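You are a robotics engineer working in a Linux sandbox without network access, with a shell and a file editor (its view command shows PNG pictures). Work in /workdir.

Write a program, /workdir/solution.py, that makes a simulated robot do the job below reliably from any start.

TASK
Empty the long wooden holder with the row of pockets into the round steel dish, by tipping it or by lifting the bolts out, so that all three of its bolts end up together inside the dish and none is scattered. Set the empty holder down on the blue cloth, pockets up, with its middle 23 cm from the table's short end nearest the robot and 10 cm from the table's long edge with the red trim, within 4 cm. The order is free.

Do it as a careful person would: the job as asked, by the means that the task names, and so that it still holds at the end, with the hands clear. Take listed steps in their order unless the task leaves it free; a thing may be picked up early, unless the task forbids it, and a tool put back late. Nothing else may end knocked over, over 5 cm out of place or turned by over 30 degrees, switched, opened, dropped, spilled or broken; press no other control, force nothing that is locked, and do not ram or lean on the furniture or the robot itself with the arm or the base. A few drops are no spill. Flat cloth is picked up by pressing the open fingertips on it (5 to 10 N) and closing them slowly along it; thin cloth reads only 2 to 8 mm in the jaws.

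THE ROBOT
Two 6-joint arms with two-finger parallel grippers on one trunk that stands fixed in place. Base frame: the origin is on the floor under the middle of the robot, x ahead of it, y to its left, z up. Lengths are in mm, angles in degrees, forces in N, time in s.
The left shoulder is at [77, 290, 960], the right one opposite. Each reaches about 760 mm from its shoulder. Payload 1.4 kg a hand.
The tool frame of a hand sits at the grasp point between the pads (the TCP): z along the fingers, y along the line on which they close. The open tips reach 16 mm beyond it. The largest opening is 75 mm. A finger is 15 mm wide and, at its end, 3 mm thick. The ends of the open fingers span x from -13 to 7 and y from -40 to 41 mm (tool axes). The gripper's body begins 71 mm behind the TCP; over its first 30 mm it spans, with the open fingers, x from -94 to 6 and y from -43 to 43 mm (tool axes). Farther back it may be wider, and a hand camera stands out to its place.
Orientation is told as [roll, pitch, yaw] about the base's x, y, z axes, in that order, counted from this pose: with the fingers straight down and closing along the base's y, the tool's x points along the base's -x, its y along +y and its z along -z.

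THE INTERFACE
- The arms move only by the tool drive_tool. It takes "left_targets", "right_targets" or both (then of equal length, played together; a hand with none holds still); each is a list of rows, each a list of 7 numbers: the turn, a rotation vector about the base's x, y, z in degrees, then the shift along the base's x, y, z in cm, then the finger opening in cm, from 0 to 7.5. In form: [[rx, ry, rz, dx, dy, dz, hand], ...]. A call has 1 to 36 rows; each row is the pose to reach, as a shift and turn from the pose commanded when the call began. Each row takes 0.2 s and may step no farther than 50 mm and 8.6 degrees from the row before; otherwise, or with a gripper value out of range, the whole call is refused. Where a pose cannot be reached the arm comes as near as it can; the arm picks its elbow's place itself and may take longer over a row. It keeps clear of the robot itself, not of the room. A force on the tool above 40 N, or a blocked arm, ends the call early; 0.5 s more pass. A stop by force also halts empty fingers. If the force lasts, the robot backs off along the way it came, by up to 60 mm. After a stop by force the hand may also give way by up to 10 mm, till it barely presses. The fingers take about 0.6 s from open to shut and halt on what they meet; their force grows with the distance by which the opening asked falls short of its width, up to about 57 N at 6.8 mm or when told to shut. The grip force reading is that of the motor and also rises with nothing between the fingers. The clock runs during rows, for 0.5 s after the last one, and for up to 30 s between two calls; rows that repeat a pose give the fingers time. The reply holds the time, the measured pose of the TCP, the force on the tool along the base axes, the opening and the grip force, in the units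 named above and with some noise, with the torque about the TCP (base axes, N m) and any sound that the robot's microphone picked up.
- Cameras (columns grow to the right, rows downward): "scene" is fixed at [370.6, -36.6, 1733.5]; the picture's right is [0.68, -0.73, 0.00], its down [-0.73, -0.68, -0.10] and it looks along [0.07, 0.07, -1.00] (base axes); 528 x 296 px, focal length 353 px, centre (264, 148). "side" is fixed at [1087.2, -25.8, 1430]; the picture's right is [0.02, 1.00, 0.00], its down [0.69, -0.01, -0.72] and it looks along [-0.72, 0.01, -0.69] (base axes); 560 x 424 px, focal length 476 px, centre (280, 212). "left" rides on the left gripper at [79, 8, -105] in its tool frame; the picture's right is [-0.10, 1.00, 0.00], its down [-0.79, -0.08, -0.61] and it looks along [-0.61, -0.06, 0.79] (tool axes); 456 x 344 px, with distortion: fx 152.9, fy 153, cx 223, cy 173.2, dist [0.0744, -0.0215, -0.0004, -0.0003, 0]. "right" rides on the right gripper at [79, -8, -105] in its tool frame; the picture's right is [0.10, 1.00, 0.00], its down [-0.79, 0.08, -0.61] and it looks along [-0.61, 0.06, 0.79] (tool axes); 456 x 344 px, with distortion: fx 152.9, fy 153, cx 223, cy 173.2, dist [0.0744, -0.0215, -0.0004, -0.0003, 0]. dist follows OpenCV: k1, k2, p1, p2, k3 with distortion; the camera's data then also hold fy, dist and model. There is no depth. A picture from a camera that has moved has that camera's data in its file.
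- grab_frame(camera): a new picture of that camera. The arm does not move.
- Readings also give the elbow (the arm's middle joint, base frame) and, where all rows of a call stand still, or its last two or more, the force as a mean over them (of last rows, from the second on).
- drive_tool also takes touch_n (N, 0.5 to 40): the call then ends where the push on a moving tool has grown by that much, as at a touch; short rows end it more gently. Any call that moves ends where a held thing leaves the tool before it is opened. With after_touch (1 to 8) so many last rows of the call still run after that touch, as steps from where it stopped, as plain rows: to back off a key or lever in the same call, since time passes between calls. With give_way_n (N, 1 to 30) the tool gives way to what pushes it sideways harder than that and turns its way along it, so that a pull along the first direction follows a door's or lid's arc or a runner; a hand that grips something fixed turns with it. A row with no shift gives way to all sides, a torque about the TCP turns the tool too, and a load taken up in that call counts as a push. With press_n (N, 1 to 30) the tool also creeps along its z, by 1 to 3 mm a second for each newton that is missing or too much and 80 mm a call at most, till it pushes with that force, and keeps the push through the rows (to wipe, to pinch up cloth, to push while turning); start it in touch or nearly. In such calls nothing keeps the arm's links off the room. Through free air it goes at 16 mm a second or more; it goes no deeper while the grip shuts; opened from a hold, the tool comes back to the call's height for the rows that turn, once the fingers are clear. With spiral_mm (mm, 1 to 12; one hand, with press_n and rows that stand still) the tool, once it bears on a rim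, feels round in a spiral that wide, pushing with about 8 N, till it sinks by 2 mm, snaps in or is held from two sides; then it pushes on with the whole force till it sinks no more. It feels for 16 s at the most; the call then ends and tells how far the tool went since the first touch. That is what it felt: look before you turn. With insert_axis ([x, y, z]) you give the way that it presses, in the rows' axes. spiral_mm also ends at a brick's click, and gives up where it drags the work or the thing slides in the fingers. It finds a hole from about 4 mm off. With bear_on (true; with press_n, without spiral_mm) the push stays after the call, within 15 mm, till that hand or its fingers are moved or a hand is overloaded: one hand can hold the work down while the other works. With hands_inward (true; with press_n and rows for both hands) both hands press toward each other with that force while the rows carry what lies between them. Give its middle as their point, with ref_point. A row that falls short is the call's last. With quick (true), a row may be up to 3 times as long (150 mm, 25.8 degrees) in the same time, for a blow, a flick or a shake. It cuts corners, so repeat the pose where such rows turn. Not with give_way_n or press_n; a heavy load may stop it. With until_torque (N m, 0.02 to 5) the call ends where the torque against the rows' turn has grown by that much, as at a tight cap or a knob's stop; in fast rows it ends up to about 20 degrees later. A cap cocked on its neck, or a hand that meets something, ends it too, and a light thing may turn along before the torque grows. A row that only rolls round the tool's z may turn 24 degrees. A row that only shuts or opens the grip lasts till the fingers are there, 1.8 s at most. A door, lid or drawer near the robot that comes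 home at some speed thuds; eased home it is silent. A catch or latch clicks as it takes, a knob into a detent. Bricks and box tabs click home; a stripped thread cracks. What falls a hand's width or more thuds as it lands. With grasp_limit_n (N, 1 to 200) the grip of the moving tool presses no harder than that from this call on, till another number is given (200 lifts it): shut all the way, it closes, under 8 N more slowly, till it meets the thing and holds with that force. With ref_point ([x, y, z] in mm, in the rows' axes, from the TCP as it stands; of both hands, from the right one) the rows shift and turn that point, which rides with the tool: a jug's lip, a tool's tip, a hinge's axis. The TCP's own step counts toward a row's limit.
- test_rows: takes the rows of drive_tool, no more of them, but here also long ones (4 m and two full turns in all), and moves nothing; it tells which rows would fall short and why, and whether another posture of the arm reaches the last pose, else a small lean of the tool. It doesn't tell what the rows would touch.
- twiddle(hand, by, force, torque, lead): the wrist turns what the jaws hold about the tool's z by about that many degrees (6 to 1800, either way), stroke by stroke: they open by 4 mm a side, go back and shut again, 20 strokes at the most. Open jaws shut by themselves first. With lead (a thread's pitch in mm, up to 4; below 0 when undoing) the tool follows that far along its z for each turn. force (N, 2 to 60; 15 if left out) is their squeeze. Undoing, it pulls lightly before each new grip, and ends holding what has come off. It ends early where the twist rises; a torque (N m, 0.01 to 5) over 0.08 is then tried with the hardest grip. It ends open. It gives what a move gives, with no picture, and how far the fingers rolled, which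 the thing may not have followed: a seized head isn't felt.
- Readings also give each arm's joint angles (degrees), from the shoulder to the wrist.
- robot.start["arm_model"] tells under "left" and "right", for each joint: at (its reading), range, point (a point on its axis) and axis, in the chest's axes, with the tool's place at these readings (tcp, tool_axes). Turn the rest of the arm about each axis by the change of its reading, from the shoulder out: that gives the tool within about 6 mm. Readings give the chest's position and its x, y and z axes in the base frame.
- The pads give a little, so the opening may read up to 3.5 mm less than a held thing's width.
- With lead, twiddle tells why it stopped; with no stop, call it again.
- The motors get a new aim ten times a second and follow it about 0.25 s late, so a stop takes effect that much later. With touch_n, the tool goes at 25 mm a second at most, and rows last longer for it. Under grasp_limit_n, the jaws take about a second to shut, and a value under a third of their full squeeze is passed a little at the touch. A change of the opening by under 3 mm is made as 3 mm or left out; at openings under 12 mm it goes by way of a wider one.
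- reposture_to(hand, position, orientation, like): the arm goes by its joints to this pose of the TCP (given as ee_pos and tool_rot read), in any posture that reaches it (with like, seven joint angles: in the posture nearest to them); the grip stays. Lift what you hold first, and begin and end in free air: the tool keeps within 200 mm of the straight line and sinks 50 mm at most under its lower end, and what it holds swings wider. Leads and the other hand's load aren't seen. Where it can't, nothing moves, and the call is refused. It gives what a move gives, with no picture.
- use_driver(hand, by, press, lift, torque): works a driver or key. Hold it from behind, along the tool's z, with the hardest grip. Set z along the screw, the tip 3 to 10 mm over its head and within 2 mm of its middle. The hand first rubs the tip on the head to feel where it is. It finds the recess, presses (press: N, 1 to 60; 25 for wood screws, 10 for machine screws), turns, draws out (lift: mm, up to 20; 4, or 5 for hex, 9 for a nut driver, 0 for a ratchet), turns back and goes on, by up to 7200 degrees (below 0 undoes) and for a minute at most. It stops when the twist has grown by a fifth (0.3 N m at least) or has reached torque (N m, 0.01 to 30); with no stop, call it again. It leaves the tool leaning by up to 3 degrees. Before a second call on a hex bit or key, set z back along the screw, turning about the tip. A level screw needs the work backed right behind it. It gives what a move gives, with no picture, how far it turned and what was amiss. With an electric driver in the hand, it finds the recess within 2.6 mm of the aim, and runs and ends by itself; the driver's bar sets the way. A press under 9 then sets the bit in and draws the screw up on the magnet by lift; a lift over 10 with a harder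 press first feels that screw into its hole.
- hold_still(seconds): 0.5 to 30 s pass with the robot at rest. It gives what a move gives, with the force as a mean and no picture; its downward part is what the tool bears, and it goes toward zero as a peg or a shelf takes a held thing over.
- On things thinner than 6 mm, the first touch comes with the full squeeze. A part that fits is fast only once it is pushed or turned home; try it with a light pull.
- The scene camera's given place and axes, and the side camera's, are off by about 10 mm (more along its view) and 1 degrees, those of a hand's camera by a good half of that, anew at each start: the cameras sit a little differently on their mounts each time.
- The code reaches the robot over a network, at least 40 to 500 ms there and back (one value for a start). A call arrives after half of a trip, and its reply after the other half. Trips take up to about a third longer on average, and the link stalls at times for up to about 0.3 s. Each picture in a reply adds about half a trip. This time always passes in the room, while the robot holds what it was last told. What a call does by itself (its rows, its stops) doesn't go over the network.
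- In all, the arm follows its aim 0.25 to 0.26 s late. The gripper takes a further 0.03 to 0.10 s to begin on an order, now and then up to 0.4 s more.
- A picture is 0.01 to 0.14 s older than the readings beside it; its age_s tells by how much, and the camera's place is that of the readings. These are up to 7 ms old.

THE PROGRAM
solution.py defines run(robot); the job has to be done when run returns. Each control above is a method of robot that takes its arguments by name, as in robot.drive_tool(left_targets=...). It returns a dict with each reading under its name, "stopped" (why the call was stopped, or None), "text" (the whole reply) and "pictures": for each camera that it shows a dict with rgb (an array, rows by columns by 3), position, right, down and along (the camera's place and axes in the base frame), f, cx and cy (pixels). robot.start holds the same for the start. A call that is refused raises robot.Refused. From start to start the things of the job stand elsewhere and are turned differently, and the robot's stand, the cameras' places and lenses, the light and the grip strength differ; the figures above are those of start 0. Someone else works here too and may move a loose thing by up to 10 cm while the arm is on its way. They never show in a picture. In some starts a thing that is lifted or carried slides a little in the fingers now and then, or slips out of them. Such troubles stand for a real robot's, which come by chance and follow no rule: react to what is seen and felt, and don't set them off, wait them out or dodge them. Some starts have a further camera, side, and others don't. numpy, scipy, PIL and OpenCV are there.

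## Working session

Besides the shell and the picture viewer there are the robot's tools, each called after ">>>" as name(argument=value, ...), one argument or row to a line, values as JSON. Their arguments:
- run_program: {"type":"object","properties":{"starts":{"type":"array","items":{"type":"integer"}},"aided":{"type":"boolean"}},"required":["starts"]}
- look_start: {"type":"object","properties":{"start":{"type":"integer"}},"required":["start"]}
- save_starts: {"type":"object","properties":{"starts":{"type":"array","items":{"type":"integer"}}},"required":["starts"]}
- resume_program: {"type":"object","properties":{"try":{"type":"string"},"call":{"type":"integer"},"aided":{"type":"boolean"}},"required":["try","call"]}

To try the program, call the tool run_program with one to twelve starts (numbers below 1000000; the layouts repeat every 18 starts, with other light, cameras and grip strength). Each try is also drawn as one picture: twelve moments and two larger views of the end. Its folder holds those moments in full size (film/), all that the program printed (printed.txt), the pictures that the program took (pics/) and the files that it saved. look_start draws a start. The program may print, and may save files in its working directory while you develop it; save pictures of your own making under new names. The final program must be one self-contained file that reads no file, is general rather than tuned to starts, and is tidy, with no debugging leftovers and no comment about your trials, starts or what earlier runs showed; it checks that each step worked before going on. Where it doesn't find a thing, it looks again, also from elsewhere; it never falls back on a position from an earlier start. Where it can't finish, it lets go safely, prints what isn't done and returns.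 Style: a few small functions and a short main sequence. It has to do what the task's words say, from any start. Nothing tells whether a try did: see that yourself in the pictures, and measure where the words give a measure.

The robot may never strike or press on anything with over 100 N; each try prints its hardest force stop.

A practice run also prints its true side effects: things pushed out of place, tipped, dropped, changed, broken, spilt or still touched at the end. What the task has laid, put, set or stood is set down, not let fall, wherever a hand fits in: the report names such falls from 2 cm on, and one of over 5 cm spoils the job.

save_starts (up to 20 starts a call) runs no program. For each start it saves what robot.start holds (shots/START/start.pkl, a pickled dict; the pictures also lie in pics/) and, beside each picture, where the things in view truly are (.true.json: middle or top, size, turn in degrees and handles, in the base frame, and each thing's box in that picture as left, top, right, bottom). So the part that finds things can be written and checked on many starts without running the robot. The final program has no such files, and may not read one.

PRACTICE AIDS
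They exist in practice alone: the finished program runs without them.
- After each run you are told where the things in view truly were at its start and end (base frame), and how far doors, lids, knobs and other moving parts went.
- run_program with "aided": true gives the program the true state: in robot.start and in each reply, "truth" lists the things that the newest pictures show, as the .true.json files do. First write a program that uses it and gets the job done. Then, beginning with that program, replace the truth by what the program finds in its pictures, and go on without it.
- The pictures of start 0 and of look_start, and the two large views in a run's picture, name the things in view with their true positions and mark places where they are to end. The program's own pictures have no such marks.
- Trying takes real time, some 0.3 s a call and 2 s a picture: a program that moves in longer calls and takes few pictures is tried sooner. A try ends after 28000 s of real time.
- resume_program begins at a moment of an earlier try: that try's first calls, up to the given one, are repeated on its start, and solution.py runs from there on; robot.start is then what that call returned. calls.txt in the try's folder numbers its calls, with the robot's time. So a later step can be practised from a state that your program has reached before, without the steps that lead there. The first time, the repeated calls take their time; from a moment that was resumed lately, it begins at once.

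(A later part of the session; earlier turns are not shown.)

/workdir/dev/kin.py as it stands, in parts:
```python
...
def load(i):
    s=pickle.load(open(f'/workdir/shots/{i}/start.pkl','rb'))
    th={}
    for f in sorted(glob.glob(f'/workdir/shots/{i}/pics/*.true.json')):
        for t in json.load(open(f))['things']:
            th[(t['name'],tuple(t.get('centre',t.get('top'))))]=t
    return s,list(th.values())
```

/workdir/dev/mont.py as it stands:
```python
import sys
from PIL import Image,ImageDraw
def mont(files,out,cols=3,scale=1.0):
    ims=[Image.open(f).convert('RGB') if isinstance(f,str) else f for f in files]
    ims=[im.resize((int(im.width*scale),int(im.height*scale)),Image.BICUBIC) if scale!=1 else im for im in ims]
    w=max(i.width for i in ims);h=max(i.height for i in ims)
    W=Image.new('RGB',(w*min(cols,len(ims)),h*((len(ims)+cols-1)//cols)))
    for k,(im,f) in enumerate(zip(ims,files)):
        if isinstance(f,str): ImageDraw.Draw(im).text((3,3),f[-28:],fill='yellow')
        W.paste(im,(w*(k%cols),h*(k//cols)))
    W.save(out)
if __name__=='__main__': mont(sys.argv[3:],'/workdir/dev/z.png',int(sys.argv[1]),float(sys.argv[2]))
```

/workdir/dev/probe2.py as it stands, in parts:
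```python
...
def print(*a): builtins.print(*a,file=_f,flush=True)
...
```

```bash
cd /workdir; cat src/c_arm.py; cat src/d_plan.py; cat dev/t_plan.py
```

```text
# ---------------------------------------------------------------- moving

def angle_about(axis, a, b):
    """The turn about the axis that brings the direction a nearest to b."""
    dot = lambda u, v: (u * v).sum(-1)
    return np.degrees(np.arctan2(dot(axis, np.cross(a, b)), dot(a, b) - dot(a, axis) * dot(b, axis)))


def apply(matrices, vectors):
    return (matrices @ vectors[..., None])[..., 0]


class Arm:
    """One arm: its kinematics, its moves and its camera. Poses are (TCP, tool axes as columns)."""

    PARKED = np.array([-45.0, 0, 100, 70, 90, 0])
    FRICTION_LAG = np.array([0.12, 0.7, 0.45, 0.35, 0.3, 0.28])

    def __init__(self, robot, side):
        self.robot, self.side, self.reply = robot, side, robot.start
        model = robot.start["arm_model"][side]
        chest, origin = np.array(robot.start["chest axes"]).T, np.array(robot.start["chest position"])
        self.joints = length(np.array(model["axis"])) > 0.5
        self.home, self.limits = (np.array(model[k])[self.joints] for k in ("at", "range"))
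        self.points = np.array(model["point"])[self.joints] @ chest.T + origin
        self.axes = np.array(model["axis"])[self.joints] @ chest.T
        self.axes /= length(self.axes)[:, None]
        self.tcp = chest @ model["tcp"] + origin
        self.tool = Rotation.from_matrix(chest @ np.array(model["tool_axes"]).T).as_matrix()
        self.aim, self.opening = self.home, OPEN
        self.lean, self.camera_shifts = np.zeros(3), []

    def pose_at(self, q):
        q = np.asarray(q) - self.home
        p, tool = self.tcp, self.tool
        for k in range(5, -1, -1):
            joint = turn(q[..., k, None] * self.axes[k])
            p, tool = self.points[k] + apply(joint, p - self.points[k]), joint @ tool
        return p, tool

    def solve(self, p, tool):
        """Joint angles that bring the true hand to these poses, and their room to the limits (< 0: none)."""
        base, shoulder, elbow, fore, _, hand = self.points
        swing, pitch, _, _, side, roll = self.axes
        wrist = hand + roll * ((self.points[4] - hand) @ roll)
        change = turn(-self.lean) @ tool @ self.tool.T
        target = p + apply(change, wrist - self.tcp)
        q1 = angle_about(swing, wrist - base, target - base)
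        back = turn(-q1[..., None] * swing)
        change, target = back @ change, base + apply(back, target - base)
        pointing = apply(change, roll)
        slope = angle_about(pitch, np.cross(pitch, roll), np.cross(pitch, pointing))
        tipped = turn(slope[..., None] * pitch)
        q5 = angle_about(apply(tipped, side), apply(tipped, roll), pointing)
        q6 = angle_about(pointing, apply(tipped, side), apply(change, side))
        span = target + apply(tipped, fore - wrist) - shoulder
        upper, lower = elbow - shoulder, fore - elbow
        cosine = (length(span) ** 2 - upper @ upper - lower @ lower) / (2 * length(upper) * length(lower))
        bend, bend_now = np.degrees(np.arccos(np.clip(cosine, -1, 1))), angle_about(pitch, upper, lower)
        q3 = np.sign(bend_now) * bend - bend_now
        q2 = angle_about(pitch, upper + apply(turn(q3[..., None] * pitch), lower), span)
        q = self.home + np.stack([q1, q2, q3, slope - q2 - q3, q5, q6], -1)
        q = self.limits.mean(1) + wrap(q - self.limits.mean(1))
        room = np.minimum(q - self.limits[:, 0], self.limits[:, 1] - q).min(-1)
        return q, np.minimum(room, (bend - 8) / 2)

    def reading(self, name):
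        return self.reply[f"{self.side}_{name}"]

    @property
    def pose_read(self):
        tool = Rotation.from_euler("xyz", self.reading("tool_rot"), degrees=True).as_matrix() @ DOWN
        return np.array(self.reading("ee_pos")), tool

    @property
    def pose(self):
        p, tool = self.pose_read
        return p, turn(self.lean) @ tool

    @property
    def q(self):
        return np.array(self.reading("joint angles"))[self.joints]

    def play(self, path):
        """Send these joint angles as rows. Raises Trouble where the robot ends the move early."""
        for k in range(0, len(path), 36):
            (p0, tool0), (p, tool) = self.pose_at(self.aim), self.pose_at(path[k:k + 36])
            rows = np.c_[turn_vector(tool @ tool0.T), (p - p0) / 10, np.full(len(p), self.opening / 10)]
            try:
                self.reply = self.robot.drive_tool(**{f"{self.side}_targets": rows.round(3).tolist()})
            except self.robot.Refused as why:
                raise Trouble(f"a move was refused: {why}")
            self.aim = path[k:k + 36][-1]
            if self.reply["stopped"] or abs(self.q - self.aim).max() > 8:
                self.aim = self.q
                raise Trouble(f"a move ended early: {self.reply['stopped']}")

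    def follow(self, path, speed=30.0, lead=0.0):
        """Go along joint angles, starting and ending gently, at up to `speed` mm a row."""
        path = np.clip(path + lead, self.limits[:, 0] + 0.7, self.limits[:, 1] - 0.7)
        path = np.vstack([self.aim, path])
        p, tool = self.pose_at(path)
        turned = length(turn_vector(tool[1:] @ tool[:-1].transpose(0, 2, 1)))
        effort = np.maximum(length(np.diff(p, axis=0)) / speed, turned / min(7.5, speed / 3.5))
        done = np.r_[0, np.cumsum(np.maximum(effort, abs(np.diff(path, axis=0)).max(1) / 8) + 1e-6)]
        n = int(done[-1]) + 3
        pace = np.minimum(np.minimum(np.arange(1, n + 1), np.arange(n, 0, -1)) / 3, 1)
        marks = np.r_[np.cumsum(pace) / pace.sum(), 1] * done[-1]
        self.play(np.stack([np.interp(marks, done, joint) for joint in path.T], 1))

    def reach(self, p, tool):
        q, room = self.solve(p, tool)
        if np.min(room) < 1:
            raise Trouble("out of reach")
        return q

    def go(self, p, tool, speed=12.0, within=np.inf):
        """Take the hand straight to a pose, leading the joints by their friction, and settle within so many mm."""
        goal, extra = self.reach(p, tool), 0
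        for _ in range(3):
            p0, tool0 = self.pose
            part = np.linspace(0, 1, 9)[1:, None]
            path, room = self.solve(p0 + part * (p - p0), turn(part * turn_vector(tool @ tool0.T)) @ tool0)
            path = path if room.min() > 0 else self.q + part * (goal - self.q)
            self.follow(path, speed, self.FRICTION_LAG * np.tanh((goal - self.q) / 0.3) + extra)
            if length((self.pose[0] - p) * [1, 1, 0.7]) < within:
                break
            extra = np.clip(extra + 0.6 * (goal - self.q), -1, 1)

    def grip(self, opening):
        self.opening = opening
        self.play(np.tile(self.aim, (3, 1)))

    def look(self):
        """A picture from the hand's camera, whose place on the hand is checked against the fingers in it."""
        picture = self.robot.grab_frame(camera=self.side)["pictures"][self.side]
        (tcp, tool), width = self.pose_read, self.reading("width")
        view = View(picture)
        if width > 30 and self.opening > 30 and len(self.camera_shifts) < 7:
            shift = find_camera_shift(view, tcp, tool, width)
            self.camera_shifts += [] if shift is None else [shift]
        if self.camera_shifts:
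            view.eye = view.eye + tool @ np.median(self.camera_shifts, 0)
        view.mount(tcp, tool, width, self.lean)
        return view


# ---------------------------------------------------------------- planning

BOLT_OPENING, RELEASE_OPENING = 40.0, 22.0
BOLT_HOLD = 12.0            # the TCP takes a standing bolt this far below its top
HOLDER_HOLD = 21.5          # the TCP takes the holder this far above the cloth
ENTRY_ROLL = 14.0           # the hand goes over the holder leaning this much, one finger first


class Ground:
    """A map of how high things stand on the table, with a margin around them."""

    CELL, XS, YS = 2.5, (0, 1100), (-650, 650)

    def __init__(self, dish, bolts=(), floor=HOLDER_H + 6, margin=7.0):
        grid = level_grid(Place(np.zeros(3)), 0, self.XS, self.YS, self.CELL)[..., :2]
        r = length(grid - dish.at[:2])
        bowl = dish.at[2] + np.interp(r + margin, [DISH_FLOOR_R, DISH_R], [DISH_FLOOR_H, DISH_H + 1])
        self.height = np.where(r < DISH_R + 2 + margin, bowl, TABLE_Z + floor)
        for top in bolts:
            self.height[length(grid - top[:2]) < BOLT_R + 4 + margin] = top[2]

    def headroom(self, points, p, tool):
        """For each pose, the least height of these tool points over what stands under them."""
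        world = (points @ np.swapaxes(tool, -1, -2) + p[..., None, :]).astype(np.float32)
        column = np.clip((world[..., 0] - self.XS[0]) / self.CELL + 0.5, 0, self.height.shape[1] - 1)
        row = np.clip((world[..., 1] - self.YS[0]) / self.CELL + 0.5, 0, self.height.shape[0] - 1)
        return (world[..., 2] - self.height[row.astype(int), column.astype(int)]).min(-1)


@dataclass
class Plan:
    cost: float
    arm: Arm
    p: np.ndarray
    tool: np.ndarray
    side: int = 0


def choices(*ranges):
    return np.array(list(product(*ranges)), float).T


def hand_axes(yaw, lean, roll=0.0):
    """Tool axes: rolled about the fingers, leant forward (the camera's side sinks), then turned to a heading."""
    about = lambda angle, axis: turn(np.multiply.outer(angle, axis))
    return about(yaw, UP) @ about(lean, [0, -1, 0]) @ about(roll, UP) @ DOWN


def strain(arm, *poses):
    """A cost for the least room that the joints have in these poses; infinite where one is out of reach."""
    room = np.min([arm.solve(p, tool)[1] for p, tool in poses], 0)
    return np.where(room > 2.5, 1.5 * np.maximum(10 - room, 0), np.inf)


def detour(arm, p, tool):
    return 0.15 * abs(arm.solve(p, tool)[0] - arm.q).max(-1)


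def cheapest(plans, what):
    plans = [plan for plan in plans if np.isfinite(plan.cost)]
    if not plans:
        raise Trouble(f"{what} is out of reach")
    return min(plans, key=lambda plan: plan.cost)


def held_bolt(foot):
    """Points on a held bolt, whose foot is at this point of the tool frame."""
    axis = line(foot, foot - BOLT_L * foot / length(foot), 8)
    return (axis[:, None] + BOLT_R * np.vstack([np.eye(3), -np.eye(3)])).reshape(-1, 3)


def over_dish(p, tool, foot, dish):
    """The point above p at which the hand and the bolt's foot are well over the dish's rim."""
    lowest = np.minimum(apply(tool, foot)[..., 2] - BOLT_R, -TIP)
    return p * [1, 1, 0] + np.multiply.outer(np.maximum(dish.at[2] + DISH_H + 16 - lowest, p[..., 2] + 30), UP)


def plan_release(arm, foot, dish, ground, aside, stay=False):
    """Where to let go of a bolt so that it has the shortest way down and lands well inside the dish."""
    outward = Place(dish.at, heading(dish.at - arm.points[0]))
    yaw, lean, roll, ahead, across = choices((-15, 0, 15), range(15, 66, 5), (-108, -95, -80, -55, -25, 0, 25, 55, 80, 95, 108),
                                             (-24, -12, 0, 12), (-14, 0, 14))
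    tool = hand_axes(outward.yaw + yaw, lean, roll)
    way = apply(tool, foot)
    flat = way * [1, 1, 0] / np.maximum(length(way[:, :2]), 1e-6)[:, None]
    middle = outward.world(np.c_[ahead, across, np.full(len(ahead), DISH_FLOOR_H + BOLT_R)])
    p = middle + flat * (BOLT_L / 2 - 3) - way + 4 * UP
    ok = np.isfinite(strain(arm, (p + 15 * UP, tool)))
    if not ok.any():
        return Plan(np.inf, arm, p[0], tool[0])
    p, tool, way, middle, ahead, across = (a[ok] for a in (p, tool, way, middle, ahead, across))
    p[:, 2] += np.maximum(5 - ground.headroom(hand_points(RELEASE_OPENING), p, tool), 0)
    fall = (p + way * (1 - BOLT_L / 2 / length(foot)) - middle)[:, 2]
    cost = fall + 0.25 * abs(ahead) + 0.15 * abs(across - aside) + np.where(fall < 42, 0, np.inf)
    cost += strain(arm, (p, tool), (over_dish(p, tool, foot, dish), tool)) + stay * detour(arm, p, tool)
    k = cost.argmin()
    return Plan(cost[k], arm, p[k], tool[k])


def bolt_foot(lean):
    """Where the foot of a standing bolt is in the tool frame, when the hand takes it with this lean."""
    return hand_axes(0.0, lean).T @ UP * (BOLT_HOLD - BOLT_L)


def plan_bolt_grasp(arms, top, dish, ground, stay=False):
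    """How to take the standing bolt with this top, so that the same hand can lay it in the dish."""
    plans, yaw = [], np.arange(0, 360, 10.0)
    for arm, lean in product(arms, (-15.0, 0.0, 10.0, 20.0, 30.0)):
        tool = hand_axes(yaw, lean)
        p = top - BOLT_HOLD * UP + 2 * tool[..., 0]
        cost = strain(arm, (p, tool), (p + 50 * UP, tool)) + 0.1 * abs(lean)
        cost += 2 * np.maximum(12 - ground.headroom(hand_points(BOLT_OPENING), p, tool), 0) ** 1.5
        if np.isfinite(cost).any():
            release = plan_release(arm, bolt_foot(lean), dish, ground, 0)
            swing = abs(arm.solve(p, tool)[0] - arm.solve(release.p, release.tool)[0]).max(1)
            cost += release.cost + 0.03 * swing + stay * detour(arm, p, tool)
            plans.append(Plan(cost.min(), arm, p[cost.argmin()], tool[cost.argmin()]))
    return cheapest(plans, "a bolt or the dish")


def entry_poses(p, tool, side):
    """In the holder's frame: the hand's way from above the holder to the grasp (p, tool).

    The holder is almost as wide as the jaws open. So the hand leans to one side, the lower finger
    goes down beside the holder and up to its side, and only then the other finger swings down.
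    """
    side = np.asarray(side, float)[..., None]
    leaning = turn(-side * ENTRY_ROLL * [1, 0, 0]) @ tool
    finger = side * np.sign(tool[..., 1, 1:2]) * [0, OPEN / 2 + 0.5, 0] + [0, 0, TIP]
    tip = (p + apply(tool, finger)) * [1, 0, 0]

    def tip_at(gap, height, axes):
        return tip + side * [0, HOLDER_W / 2 + gap, 0] + height * UP - apply(axes, finger), axes

    return [tip_at(8, HOLDER_H + 16, leaning), tip_at(8, HOLDER_H - 12, leaning),
            tip_at(-1.5, HOLDER_H - 12, leaning), tip_at(-1, HOLDER_HOLD - TIP * -tool[..., 2, 2:], tool)]


def in_world(place, p, tool):
    return place.world(p), place.axes @ tool


def plan_holder_grasp(arms, holder, goal, dish, stay=False):
    """How to take the holder across its width, in its own frame, so that the same hand can set it at the goal."""
    flip, lean, roll, offset, side = choices((0, 180), range(-30, 41, 5), (-8, 0, 8),
                                             (0, -12, 12, -25, 25, -45, 45, -80, 80, -130, 130), (-1, 1))
    upright = hand_axes(flip, lean)
    tool = turn(np.outer(roll, [1, 0, 0])) @ upright
    p = np.outer(offset, [1, 0, 0]) + (HOLDER_HOLD + abs(roll) / 2)[:, None] * UP
    way = [in_world(holder, *pose) for pose in [(p + 55 * UP, tool), *entry_poses(p, tool, side)]]
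    carried = [in_world(place, p + height * UP, upright) for place in (holder, goal) for height in (0, 50)]
    fingers, rest, plans = hand_points(OPEN, slice(2)), hand_points(OPEN, slice(2, None)), []
    low, high = Ground(dish, floor=-10, margin=4), Ground(dish)
    for arm in arms:
        cost = strain(arm, *way, *carried) + 0.25 * abs(lean) + 0.5 * abs(offset) + 2 * abs(roll)
        cost += stay * detour(arm, *way[0]) + np.where(side * roll > 0, np.inf, 0)
        ok = np.isfinite(cost)
        for at, axes in [*way[2:], carried[2]] if ok.any() else []:
            room = np.minimum(low.headroom(fingers, at[ok], axes[ok]), high.headroom(rest, at[ok], axes[ok]))
            cost[ok] += 3 * np.maximum(4 - room, 0)
        k = cost.argmin()
        plans.append(Plan(cost[k], arm, p[k], tool[k], side[k]))
    return cheapest(plans, "the holder")


def travel(arm, goal, ground, load=np.zeros((0, 3)), speed=40.0):
    """Swing the joints to these angles, raising the shoulder on the way as far as needed to pass over things."""
    points, start = np.vstack([hand_points(arm.opening), load]), arm.aim
    part = np.linspace(0, 1, 41)[:, None]
    hump = np.minimum(np.minimum(part, 1 - part) / 0.15, 1) * [0, -1, 0, 0, 0, 0]
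    part = ramp(part, 0.08, 0.92)
    for rise in range(0, 40, 2):
        path = start + part * (goal - start) + rise * hump
        room = ground.headroom(points, *arm.pose_at(path))
        if room.min() > min(14, room[0] - 2, room[-1] - 2):
            return arm.follow(path[1:], speed, arm.FRICTION_LAG * np.tanh(path[-1] - path[-5]) * part[1:])
    raise Trouble("there is no free way for the arm")


import sys,time,glob,os,pickle;sys.path.insert(0,'/workdir/dev')
from kin import load
exec(''.join(open(f).read() for f in sorted(glob.glob('/workdir/src/[abcd]*.py'))))
np.set_printoptions(suppress=True,precision=0,linewidth=200)
print(len(hand_points(22)))
for i in range(18):
    s,th=load(i);T={t['name']:t for t in th}
    class Rb: start=s
    arms=[Arm(Rb,h) for h in('left','right')]
    c=T['left end of the cloth'];tt=Place(np.array(c['top']),c['yaw']);goal=Place(tt.world([0,-110,0]),tt.yaw)
    b=T['pocket block'];h=Place(np.array(b['centre'])-12*UP,b['yaw']);d=Place(np.array(T['steel parts dish']['centre'])-21*UP)
    tops=h.world([[x,0,BOLT_TOP] for x in POCKETS[:3]]);o=[];t0=time.time()
    for k in (0,2):
        g=Ground(d,tops[k+1:])
        try:
            pl=plan_bolt_grasp(arms,tops[k],d,g);foot=pl.tool.T@UP*(BOLT_HOLD-BOLT_L)
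            r=plan_release(pl.arm,foot,d,g,0);way=r.tool@foot
            o.append(f"{pl.arm.side[0]} c{pl.cost:.0f} a{np.degrees(np.arctan2(foot[0],foot[2])):.0f} y{wrap(heading(-pl.tool[:,0])-h.yaw):.0f} rel z{r.p[2]:.0f} foot{(r.p+way)[2]:.0f} mid{(r.p+way*(1-32.5/53))[2]-768:.0f} q{pl.arm.solve(r.p,r.tool)[0][2:]}")
        except Trouble as e:o.append(str(e))
    t1=time.time()
    try:
        pl=plan_holder_grasp(arms,h,goal,d);o.append(f"H {pl.arm.side[0]} c{pl.cost:.0f} {pl.p} z{pl.tool[:,2]*57} side{pl.side:.0f} q{pl.arm.solve(*in_world(h,pl.p,pl.tool))[0][2:]}")
    except Trouble as e:o.append(str(e))
    print(i,' | '.join(o),'%.1f %.1f'%(t1-t0,time.time()-t1))
```

```bash
cd /workdir; time python3 dev/t_plan.py; cat dev/kin.py; cat dev/probe_head.py; cat dev/t_hand.py; cat dev/t_scene.py
```

```text
900
0 l c24 a-15 y-96 rel z799 foot772 mid21 q[ 75.   6.  79. -37.] | l c24 a-15 y-106 rel z799 foot772 mid21 q[ 75.   6.  79. -37.] | H r c0 [ 0.  0. 22.] z[  0.   0. -57.] side-1 q[  58.   61.   90. -100.] 1.8 0.1
1 l c24 a-15 y-86 rel z799 foot772 mid21 q[ 81.   3.  79. -37.] | l c24 a-15 y-86 rel z799 foot772 mid21 q[ 81.   3.  79. -37.] | H r c0 [ 0.  0. 22.] z[  0.   0. -57.] side-1 q[56. 62. 90. 82.] 2.0 0.1
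2 l c28 a10 y72 rel z806 foot772 mid25 q[ 65.  -4.  93. -53.] | r c24 a-15 y22 rel z799 foot772 mid21 q[ 93.  -3. 101.  37.] | H r c0 [ 0.  0. 22.] z[  0.   0. -57.] side-1 q[ 62.  59.  90. -54.] 1.8 0.1
3 r c29 a-15 y176 rel z805 foot773 mid25 q[ 43.  13.  79. -90.] | r c31 a30 y76 rel z805 foot772 mid24 q[ 42.  13.  80. -89.] | H r c31 [-25.   0.  22.] z[ 33.   0. -47.] side-1 q[ 39.  50. 120.  55.] 0.5 0.1
4 l c26 a-0 y-1 rel z806 foot772 mid25 q[ 55.   7.  79. -89.] | r c24 a-15 y29 rel z799 foot772 mid21 q[ 92.  -2. 101.  37.] | H r c0 [ 0.  0. 22.] z[  0.   0. -57.] side-1 q[ 61.  60.  90. -50.] 1.8 0.1
5 l c25 a-15 y-95 rel z803 foot772 mid23 q[ 48.  18.  80. -66.] | a bolt or the dish is out of reach | H l c31 [-45.   0.  22.] z[ 33.   0. -47.] side-1 q[ 59.  25.  80. -15.] 0.6 0.1
6 l c32 a-0 y-96 rel z809 foot779 mid30 q[ 42.   7.  78. -89.] | l c35 a30 y-36 rel z809 foot779 mid30 q[ 42.   7.  79. -88.] | H l c9 [ 0.  0. 22.] z[ 33.   0. -47.] side-1 q[ 71.  18.  82. -11.] 0.6 0.1
7 l c26 a-0 y125 rel z806 foot772 mid25 q[ 45.  12. 101.  89.] | l c29 a30 y-35 rel z805 foot772 mid24 q[ 45.  12.  80. -89.] | H l c9 [ 0.  0. 22.] z[ 33.   0. -47.] side-1 q[ 71.  18.  83. -11.] 0.8 0.1
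8 r c29 a10 y134 rel z803 foot772 mid23 q[ 43.   6.  78. -88.] | r c32 a30 y104 rel z805 foot772 mid24 q[ 40.  14.  80. -89.] | H r c9 [ 0.  0. 22.] z[ 33.   0. -47.] side-1 q[ 56.  40. 119.  51.] 0.6 0.1
9 r c31 a30 y95 rel z805 foot772 mid24 q[ 70.  -1. 100.  89.] | r c29 a30 y65 rel z805 foot772 mid24 q[ 70.  -1. 100.  89.] | H l c9 [ 0.  0. 22.] z[ 33.   0. -47.] side-1 q[ 57.  33.  67. -38.] 0.7 0.1
10 l c24 a-15 y-107 rel z799 foot772 mid21 q[ 69.   9.  79. -37.] | r c26 a-15 y-57 rel z799 foot772 mid20 q[ 48.  11. 102.  65.] | H r c6 [ 0.  0. 22.] z[ 24.   0. -52.] side-1 q[ 54.  50. 111.  56.] 1.3 0.1
11 l c24 a-15 y-77 rel z799 foot772 mid21 q[ 64.  11.  79. -37.] | l c29 a30 y-7 rel z805 foot772 mid24 q[ 83.  -8.  80. -89.] | H l c8 [ 0.  0. 22.] z[ 28.   0. -49.] side-1 q[ 54.  36.  74. -29.] 1.1 0.1
12 l c24 a-15 y-91 rel z799 foot772 mid21 q[ 68.  10.  79. -37.] | l c24 a-15 y-101 rel z799 foot772 mid21 q[ 68.  10.  79. -37.] | H l c5 [ 0.  0. 22.] z[ 19.   0. -54.] side-1 q[61. 40. 88. -5.] 1.6 0.1
13 r c35 a30 y95 rel z809 foot779 mid30 q[ 42.   6.  94. -77.] | r c41 a30 y65 rel z808 foot778 mid28 q[ 50.   2. 101.  88.] | H l c72 [-130.    0.   22.] z[ 28.   0. -49.] side-1 q[ 58.  30.  84. -11.] 0.3 0.1
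14 l c26 a-0 y-95 rel z806 foot772 mid25 q[ 62.   3.  79. -89.] | l c26 a-15 y-95 rel z799 foot772 mid20 q[ 46.  11.  92. -53.] | H l c5 [ 0.  0. 22.] z[ 19.   0. -54.] side-1 q[ 61.  40.  86. -12.] 1.1 0.1
15 r c28 a30 y27 rel z805 foot772 mid24 q[ 46.  11. 100.  89.] | r c28 a30 y17 rel z805 foot772 mid24 q[ 46.  11. 100.  89.] | H r c7 [ 0.  0. 22.] z[ 24.  -0. -52.] side-1 q[  46.   56.  114. -105.] 0.6 0.1
16 l c24 a-15 y-79 rel z799 foot772 mid21 q[ 72.   7.  79. -37.] | l c24 a-15 y-89 rel z799 foot772 mid21 q[ 72.   7.  79. -37.] | H r c0 [ 0.  0. 22.] z[  0.   0. -57.] side-1 q[63. 59. 90. 87.] 1.8 0.1
17 l c24 a-15 y-92 rel z799 foot772 mid21 q[ 54.  16.  79. -37.] | l c24 a-15 y-102 rel z799 foot772 mid21 q[ 54.  16.  79. -37.] | H l c6 [ 0.  0. 22.] z[ 24.   0. -52.] side-1 q[ 60.  35.  84. -13.] 1.1 0.1
import numpy as np,pickle,json,glob
from scipy.spatial.transform import Rotation as Rot
DOWN=np.diag([-1.,1,-1])
def rotm(v): return Rot.from_rotvec(np.asarray(v,float),degrees=True).as_matrix()
class Arm:
    def __init__(s,start,side):
        m=start['arm_model'][side]; C=np.array(start['chest axes']).T; o=np.array(start['chest position'])
        k=[i for i,a in enumerate(m['axis']) if np.linalg.norm(a)>.5]
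        s.k=k
        s.at=np.array(m['at'])[k]; s.rng=np.array(m['range'])[k]
        s.pt=np.array(m['point'])[k]@C.T+o; s.ax=np.array(m['axis'])[k]@C.T; s.ax/=np.linalg.norm(s.ax,axis=1)[:,None]
        s.tcp=C@np.array(m['tcp'])+o; s.R=Rot.from_matrix(C@np.array(m['tool_axes']).T).as_matrix()
    def fk(s,q):
        R=np.eye(3);t=np.zeros(3);P=[];A=[]
        Rs=Rot.from_rotvec(s.ax*(q-s.at)[:,None],degrees=True).as_matrix()
        for Ri,p,a in zip(Rs,s.pt,s.ax):
            P.append(R@p+t);A.append(R@a)
            t=t+R@(p-Ri@p);R=R@Ri
        return R@s.tcp+t,R@s.R,np.array(P),np.array(A)
    def ik(s,p,R,q,margin=0):
        q=np.array(q,float)
        for it in range(60):
            pp,RR,P,A=s.fk(q)
            e=np.r_[p-pp,200*Rot.from_matrix(R@RR.T).as_rotvec()]
            if np.linalg.norm(e)<.2: break
            J=np.r_[np.cross(A,pp-P).T,200*A.T]
            d=np.degrees(J.T@np.linalg.solve(J@J.T+100*np.eye(6),e))
            d*=min(1,20/abs(d).max())
            q=np.clip(q+d,s.rng[:,0]+margin,s.rng[:,1]-margin)
        return q,np.linalg.norm(e)
def load(i):
    s=pickle.load(open(f'/workdir/shots/{i}/start.pkl','rb'))
    th={}
    for f in sorted(glob.glob(f'/workdir/shots/{i}/pics/*.true.json')):
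        for t in json.load(open(f))['things']:
            th[(t['name'],tuple(t.get('centre',t.get('top'))))]=t
    return s,list(th.values())
import numpy as np, pickle, time
from scipy.spatial.transform import Rotation as Rot
DOWN=np.diag([-1.,1,-1])
def rotm(v): return Rot.from_rotvec(np.asarray(v,float),degrees=True).as_matrix()
class Arm:
    def __init__(s,start,side):
        m=start['arm_model'][side]; C=np.array(start['chest axes']).T; o=np.array(start['chest position'])
        k=[i for i,a in enumerate(m['axis']) if np.linalg.norm(a)>.5]
        s.k=k
        s.at=np.array(m['at'])[k]; s.rng=np.array(m['range'])[k]
        s.pt=np.array(m['point'])[k]@C.T+o; s.ax=np.array(m['axis'])[k]@C.T; s.ax/=np.linalg.norm(s.ax,axis=1)[:,None]
        s.tcp=C@np.array(m['tcp'])+o; s.R=Rot.from_matrix(C@np.array(m['tool_axes']).T).as_matrix()
    def fk(s,q):
        R=np.eye(3);t=np.zeros(3);P=[];A=[]
        Rs=Rot.from_rotvec(s.ax*(q-s.at)[:,None],degrees=True).as_matrix()
        for Ri,p,a in zip(Rs,s.pt,s.ax):
            P.append(R@p+t);A.append(R@a)
            t=t+R@(p-Ri@p);R=R@Ri
        return R@s.tcp+t,R@s.R,np.array(P),np.array(A)
    def ik(s,p,R,q,margin=0):
        q=np.array(q,float)
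        for it in range(60):
            pp,RR,P,A=s.fk(q)
            e=np.r_[p-pp,200*Rot.from_matrix(R@RR.T).as_rotvec()]
            if np.linalg.norm(e)<.2: break
            J=np.r_[np.cross(A,pp-P).T,200*A.T]
            d=np.degrees(J.T@np.linalg.solve(J@J.T+100*np.eye(6),e))
            d*=min(1,20/max(abs(d).max(),1e-9))
            q=np.clip(q+d,s.rng[:,0]+margin,s.rng[:,1]-margin)
        return q,np.linalg.norm(e)
import sys,time,glob,os,pickle;sys.path.insert(0,'/workdir/dev')
from mont import *
exec(open('/workdir/src/a_head.py').read()+open('/workdir/src/b_see.py').read())
np.set_printoptions(suppress=True,precision=1,linewidth=200)
def overlay(v,edges,pl,lean,sc=2):
    im=Image.fromarray(v.picture['rgb']).resize((v.rgb.shape[1]*sc,v.rgb.shape[0]*sc),Image.BICUBIC);d=ImageDraw.Draw(im)
    for e in edges:
        for x,y in v.project(pl.world(e[0]),lean):
            if np.isfinite(x): x=(x+.5)*sc;y=(y+.5)*sc;d.rectangle((x-.6,y-.6,x+.6,y+.6),fill='lime')
    c,_=cv2.findContours((v.free<.5).astype(np.uint8),cv2.RETR_LIST,cv2.CHAIN_APPROX_SIMPLE)
    for k in c:
        if len(k)>2:d.line([tuple((p[0]+.5)*sc) for p in k],fill='cyan')
    return im
if __name__=='__main__':
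  ims=[]
  for st in (7,13):
    L,P,T=pickle.load(open(f'/workdir/runs/005_start{st}/log.pkl','rb'))
    c=T['left end of the cloth'];tt=Place(np.array(c['top']),c['yaw']);tt=Place(tt.world([-230,-210,0]),tt.yaw)
    b=T['pocket block'];tb=Place(np.array(b['centre'])-12*UP,b['yaw']);td=Place(np.array(T['steel parts dish']['centre'])-21*UP)
    for i,p in enumerate(P):
        if p['cam'] not in('left','right'): continue
        v=View(p['pic']);v.mount(*p['pose'],p['w'],[0,0,0])
        sh,h0=search_holder(v,tt); sd,d0=search_dish(v,tt)
        e=holder_edges(v,h0)
        h,lean,m=fit_thing(v,e,Place(h0.at,tb.yaw),(14,10,7,5,4,3,2,2),(10,.3,4,4,4))
        ed=[edge_group([circle_edge(DISH_R,DISH_H,72)],v.warm,0.05)]
        d,l2,m2=fit_thing(v,ed,d0,(12,8,6,4,3,2,2),(10,.01,4,4,.1))
        print(st,i,p['cam'],'%.2f'%sh,(h0.at-tb.at)[:2],'fit',h.at-tb.at,'lean',lean,np.array(m).ravel(),'| dish %.2f'%sd,(d0.at-td.at)[:2],d.at-td.at,l2,np.array(m2[0]))
        if (st,i) in((7,1),(7,8),(13,1)): ims.append(overlay(v,e,h,lean))
        if (st,i) in((13,9),): ims.append(overlay(v,ed,d,l2))
  mont(ims,'/workdir/dev/z.png',2,.9)
import sys,time,glob,os;sys.path.insert(0,'/workdir/dev')
from kin import load
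exec(open('/workdir/src/a_head.py').read()+open('/workdir/src/b_see.py').read())
np.set_printoptions(suppress=True,precision=0,linewidth=200)
cam=sys.argv[1]
ids=[int(a) for a in sys.argv[2:]] or sorted(int(os.path.basename(d)) for d in glob.glob('/workdir/shots/*'))
for i in ids:
    s,th=load(i);T={t['name']:t for t in th}
    if cam not in s['pictures']: print(i,'no cam');continue
    v=View(s['pictures'][cam]);t0=time.time()
    c=T['left end of the cloth'];tt=Place(np.array(c['top']),c['yaw']);tt=Place(tt.world([-230,-210,0]),tt.yaw)
    try: tab,way=find_table(v);met=0
    except Trouble as e: print(i,e);tab=tt;way=1;met=0
    sh,h=search_holder(v,tab); h,_,mh=fit_thing(v,holder_edges(v,h),h,(4,3,2,2))
    sd,d=search_dish(v,tab)
    b=T['pocket block'];dd=T['steel parts dish']
    print(i,'goal',(tab.world([230*way,100,0])-tt.world([230,100,0]))[:2],'%.1f'%wrap(tab.yaw-tt.yaw),'| holder %.2f'%sh,(h.at-b['centre'])[:2],'%.1f'%wrap(h.yaw-b['yaw'],180),np.array(mh[0]),'| dish %.2f'%sd,(d.at-dd['centre'])[:2],'%.1fs'%(time.time()-t0))
real	0m22.358s
user	0m19.858s
sys	0m2.584s
```

```bash
cd /workdir; cat solution.py; python3 dev/mont.py 3 1.2 shots/{0,5,13,3,1,9}/pics/*scene.png; ls shots/0 shots/0/pics
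```

```text
import numpy as np, pickle, time
from scipy.spatial.transform import Rotation as Rot
DOWN=np.diag([-1.,1,-1])
def rotm(v): return Rot.from_rotvec(np.asarray(v,float),degrees=True).as_matrix()
class Arm:
    def __init__(s,start,side):
        m=start['arm_model'][side]; C=np.array(start['chest axes']).T; o=np.array(start['chest position'])
        k=[i for i,a in enumerate(m['axis']) if np.linalg.norm(a)>.5]
        s.k=k
        s.at=np.array(m['at'])[k]; s.rng=np.array(m['range'])[k]
        s.pt=np.array(m['point'])[k]@C.T+o; s.ax=np.array(m['axis'])[k]@C.T; s.ax/=np.linalg.norm(s.ax,axis=1)[:,None]
        s.tcp=C@np.array(m['tcp'])+o; s.R=Rot.from_matrix(C@np.array(m['tool_axes']).T).as_matrix()
    def fk(s,q):
        R=np.eye(3);t=np.zeros(3);P=[];A=[]
        Rs=Rot.from_rotvec(s.ax*(q-s.at)[:,None],degrees=True).as_matrix()
        for Ri,p,a in zip(Rs,s.pt,s.ax):
            P.append(R@p+t);A.append(R@a)
            t=t+R@(p-Ri@p);R=R@Ri
        return R@s.tcp+t,R@s.R,np.array(P),np.array(A)
    def ik(s,p,R,q,margin=0):
        q=np.array(q,float)
        for it in range(60):
            pp,RR,P,A=s.fk(q)
            e=np.r_[p-pp,200*Rot.from_matrix(R@RR.T).as_rotvec()]
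            if np.linalg.norm(e)<.2: break
            J=np.r_[np.cross(A,pp-P).T,200*A.T]
            d=np.degrees(J.T@np.linalg.solve(J@J.T+100*np.eye(6),e))
            d*=min(1,20/max(abs(d).max(),1e-9))
            q=np.clip(q+d,s.rng[:,0]+margin,s.rng[:,1]-margin)
        return q,np.linalg.norm(e)
LOG=[];PICS=[]
import builtins
_f=open("log.txt","w")
def print(*a): builtins.print(*a,file=_f,flush=True)
def run(robot):
    st={'r':robot.start}
    A={h:Arm(robot.start,h) for h in ('left','right')}
    def pose(h):
        r=st['r']; return np.array(r[h+'_ee_pos']),Rot.from_euler('xyz',r[h+'_tool_rot'],degrees=True).as_matrix()@DOWN
    Q={h:A[h].at.copy() for h in A}; C={h:pose(h) for h in A}; W={h:75 for h in A}
    def goq(h,q,w=None,step=30,hold=1,tag=''):
        a=A[h]; W[h]=W[h] if w is None else w
        p0,R0=C[h]; p1,R1=a.fk(q)[:2]
        n=int(max(np.linalg.norm(p1-p0)/step*1.3,abs(q-Q[h]).max()/5,np.degrees(Rot.from_matrix(R1@R0.T).magnitude())/5))+1
        n=min(n,35-hold)
        rows=[]
        for i in range(1,n+1+hold):
            p,R=a.fk(Q[h]+(q-Q[h])*min(i,n)/n)[:2]
            rows.append([*Rot.from_matrix(R@R0.T).as_rotvec(degrees=True),*((p-p0)/10),W[h]/10])
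        r=robot.drive_tool(**{h+'_targets':[[float(x) for x in a] for a in rows]}); st['r']=r
        pm,Rm=pose(h); qm=np.array(r[h+'_joint angles'])[a.k]
        qi=a.ik(pm,Rm,qm)[0]
        LOG.append(dict(h=h,tag=tag,q0=Q[h],qc=q,qm=qm,qi=qi,pc=p1,pm=pm,F=r[h+'_contact_force'],text=r['text']))
        print(f"{h[0]} {tag} t={r['t']:.1f} n={n} dq",(q-Q[h]).round(1),'lag',(qm-q).round(1),'err',(pm-p1).round(1),'fk',(a.fk(qm)[0]-pm).round(1),r[h+'_contact_force'],r['stopped'])
        Q[h]=q;C[h]=(p1,R1)
    def go(h,p,R,**k):
        q,e=A[h].ik(np.array(p,float),R,Q[h],3)
        if e>1: print('unreach',p,e); return False
        goq(h,q,**k); return True
    def look(c):
        r=robot.grab_frame(camera=c); PICS.append(dict(cam=c,pic=r['pictures'][c],truth=r.get('truth'),pose=pose(c) if c in A else None,w=st['r'].get(c+'_width'),q=st['r'].get(c+'_joint angles')))
    PARK=np.array([-45,0,100,70,90,0.])
    T={}
    for h in A: goq(h,PARK,tag='park')
    look('scene')
    for t in robot.start['truth']+PICS[-1]['truth']: T[t['name']]=t
    b=T['pocket block']; c=np.array(b['centre']); d=np.array(T['steel parts dish']['centre'])
    rng=np.random.default_rng(1)
    for h in A:
        a=A[h]
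        def best(p,cands):
            o=[]
            for cost,R in cands:
                az=np.degrees(np.arctan2(*(p-a.pt[0])[1::-1]))*np.sign(a.ax[0][2])
                q,e=a.ik(p,R,np.array([az,50,60,60,90,0.]),6)
                if e<1: o.append((cost,q,R))
            return min(o,key=lambda x:x[0]) if o else None
        u=rotm([0,0,b['yaw']])[:,0]
        first=True
        for s,z in ((-125,900),(-75,870),(0,880)):
            p=c+s*u;p[2]=z
            o=best(p,[(abs(t)+f/18,rotm([0,0,b['yaw']+f])@rotm([0,t,0])@DOWN) for f in (0,180) for t in range(-30,31,5)])
            if o is None: print('none');continue
            if first:
                q=o[1].copy();q[1:]=PARK[1:];q[5]=o[1][5];goq(h,q,tag='via');first=False
            goq(h,o[1],tag='over',w=75); look(h)
            if s==-125:
                q0=o[1]
                for k in range(8):
                    goq(h,q0+rng.choice([-1,1],6)*rng.choice([0.5,1,2],6),tag='wig')
                    if k%4==3: look(h)
                for w in (50,25,0): goq(h,Q[h],w=w,hold=3); look(h)
        v=d-a.pt[0];az=np.degrees(np.arctan2(v[1],v[0]));v=rotm([0,0,az])[:,0]
        p=d-70*v;p[2]=900
        o=best(p,[(abs(t-45)+abs(abs(r)-90)/3,rotm([0,0,az])@rotm([0,-t,0])@rotm([0,0,r])@DOWN) for r in (-100,-90,90,100) for t in range(30,66,5)])
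        if o:
            q=Q[h].copy();q[1]-=15;goq(h,q,tag='up')
            q=o[1].copy();q[1]-=15;goq(h,q,tag='via',w=12)
            goq(h,o[1],tag='dish');look(h);look('side')
            go(h,p+[0,0,-40]+20*v,o[2],tag='dish2');look(h)
            goq(h,q,tag='up')
        q=Q[h].copy();q[1:]=PARK[1:];goq(h,q,tag='back',w=75)
        goq(h,PARK,tag='park')
    pickle.dump((LOG,PICS,T),open('log.pkl','wb'))
shots/0:
pics
start.pkl

shots/0/pics:
000_left.json
000_left.png
000_left.true.json
000_right.json
000_right.png
000_right.true.json
000_scene.json
000_scene.png
000_scene.true.json
000_side.json
000_side.png
000_side.true.json
```

View /workdir/dev/z.png

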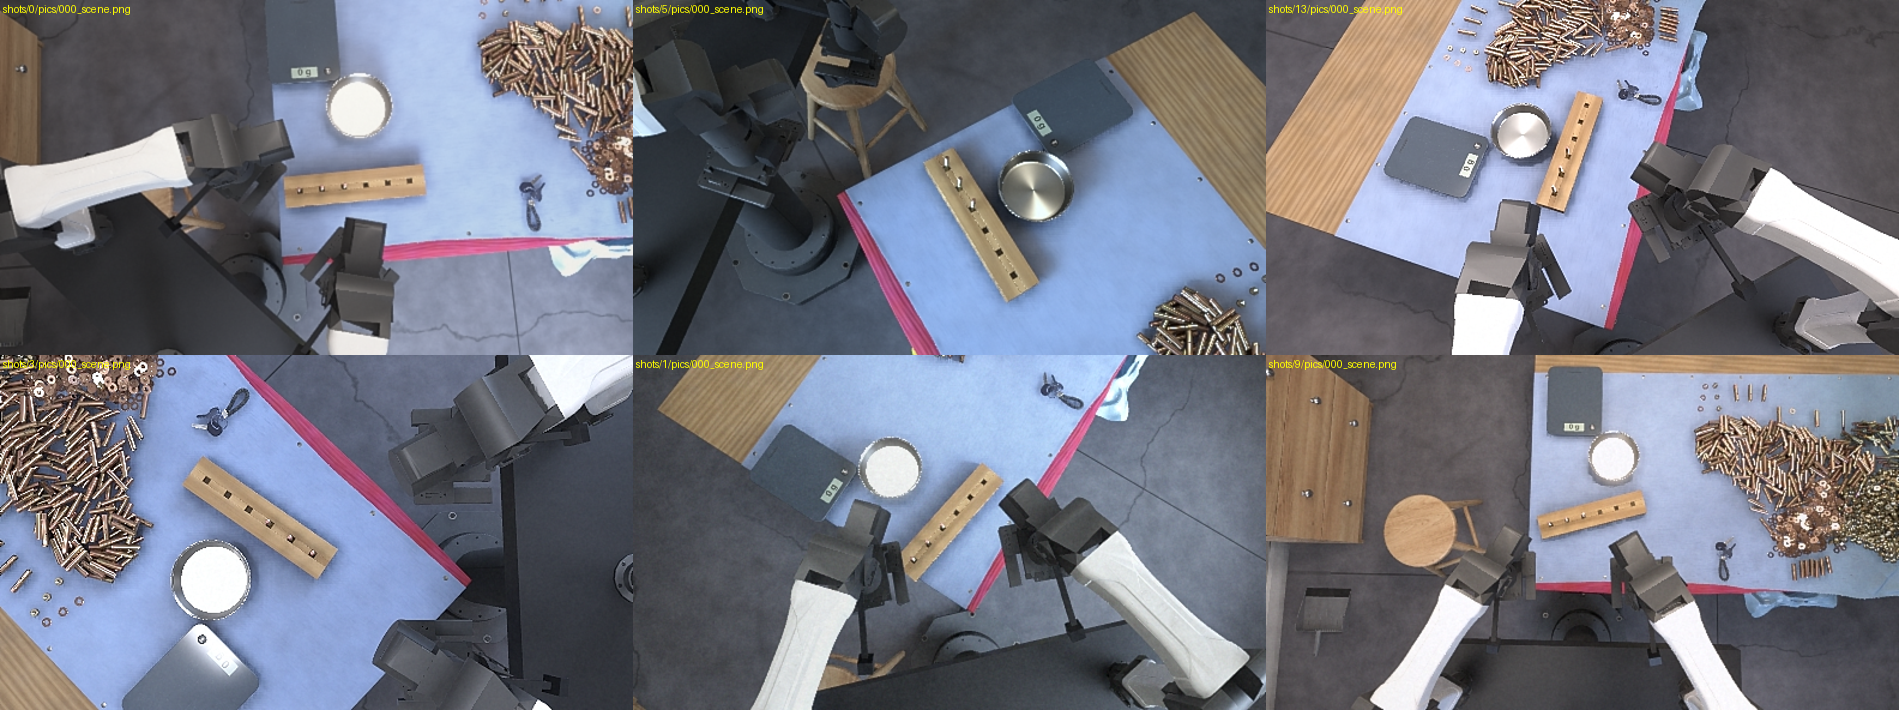

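```bash
cd /workdir; python3 - <<'E'
import sys;sys.path.insert(0,'dev')
from kin import load
import numpy as np
for i in range(18):
    s,th=load(i);T={t['name']:t for t in th}
    b=T['pocket block'];d=T['steel parts dish'];c=T['left end of the cloth']
    print(i,'holder',np.round(b['centre'][:2]),round(b['yaw']),'dish',np.round(d['centre'][:2]),'table',round(c['yaw']))
s,th=load(5)
for t in th: print(t)
print(s['arm_model']['left'])
E
```

```text
0 holder [491. -39.] -44 dish [635.  72.] table -45
1 holder [472. -27.] -54 dish [625.  82.] table -45
2 holder [463. -74.] -92 dish [ 600. -108.] table -90
3 holder [ 625. -126.] -36 dish [714.  -7.] table -45
4 holder [432. -26.] -89 dish [ 611. -130.] table -90
5 holder [611. -17.] -45 dish [703.  75.] table -45
6 holder [545.  -2.] -44 dish [739.  25.] table -45
7 holder [537. -13.] -45 dish [713.  12.] table -45
8 holder [ 593. -129.] -34 dish [719. -12.] table -45
9 holder [527. -38.] -75 dish [ 701. -100.] table -90
10 holder [553. -92.] -33 dish [646.  61.] table -45
11 holder [542. -10.] -63 dish [672. 106.] table -45
12 holder [499.   5.] -39 dish [655.  77.] table -45
13 holder [ 632. -109.] -45 dish [724. -17.] table -45
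14 holder [506.  17.] -45 dish [701.  53.] table -45
15 holder [ 590. -123.] -47 dish [705.   2.] table -45
16 holder [476. -50.] -61 dish [641.  66.] table -45
17 holder [513. -15.] -48 dish [682.  77.] table -45
{'name': 'cone bolt', 'centre': [523.0, 71.0, 804.0], 'size': [12.0, 12.0, 65.0], 'yaw': -45.0, 'tilt': 0, 'foot_top_z': [772.0, 837.0], 'box': [316, 217, 323, 242]}
{'name': 'steel parts dish', 'centre': [703.0, 75.0, 781.0], 'size': [150.0, 146.0, 42.0], 'yaw': -45.0, 'tilt': 0, 'foot_top_z': [760.0, 802.0], 'box': [251, 277, 348, 364]}
{'name': 'cone bolt', 'centre': [558.0, 36.0, 804.0], 'size': [12.0, 12.0, 65.0], 'yaw': -25.0, 'tilt': 0, 'foot_top_z': [772.0, 837.0], 'box': [293, 227, 298, 253]}
{'name': 'sleeved bolt', 'centre': [593.0, 1.0, 804.0], 'size': [12.0, 12.0, 65.0], 'yaw': -5.0, 'tilt': 0, 'foot_top_z': [772.0, 837.0], 'box': [268, 239, 274, 264]}
{'name': 'pocket block', 'centre': [611.0, -17.0, 772.0], 'size': [320.0, 70.0, 24.0], 'yaw': -45.0, 'tilt': 0, 'foot_top_z': [760.0, 784.0], 'box': [164, 220, 346, 330]}
{'name': 'left end of the cloth', 'top': [622.0, -57.0, 760.0], 'size': [320.0, 260.0], 'yaw': -45.0}
{'at': [31.34, 16.5, 0.0, 82.43, 80.73, 89.44, 31.33], 'range': [[-148.0, 173.0], [-88.0, 118.0], [0.0, 0.0], [2.0, 175.0], [-88.0, 88.0], [2.0, 178.0], [-118.0, 118.0]], 'point': [[60.0, 300.0, -40.9], [77.1, 289.6, 0.0], [77.1, 289.6, 0.0], [141.1, 250.6, 253.1], [355.8, 119.9, 274.4], [389.9, 99.1, 200.6], [356.2, 119.3, 165.1]], 'axis': [[0.0, 0.0, -1.0], [0.5201, 0.8541, 0.0], [0.0, 0.0, 0.0], [0.5201, 0.8541, 0.0], [0.5201, 0.8541, 0.0], [0.8541, -0.52, 0.0059], [0.0001, 0.0115, 0.9999]], 'slides': [False, False, False, False, False, False, False], 'tcp': [312.2, 117.8, 34.1], 'tool_axes': [[-1.0, 0.0001, 0.0001], [0.0001, 0.9999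, -0.0115], [-0.0001, -0.0115, -0.9999]]}
```

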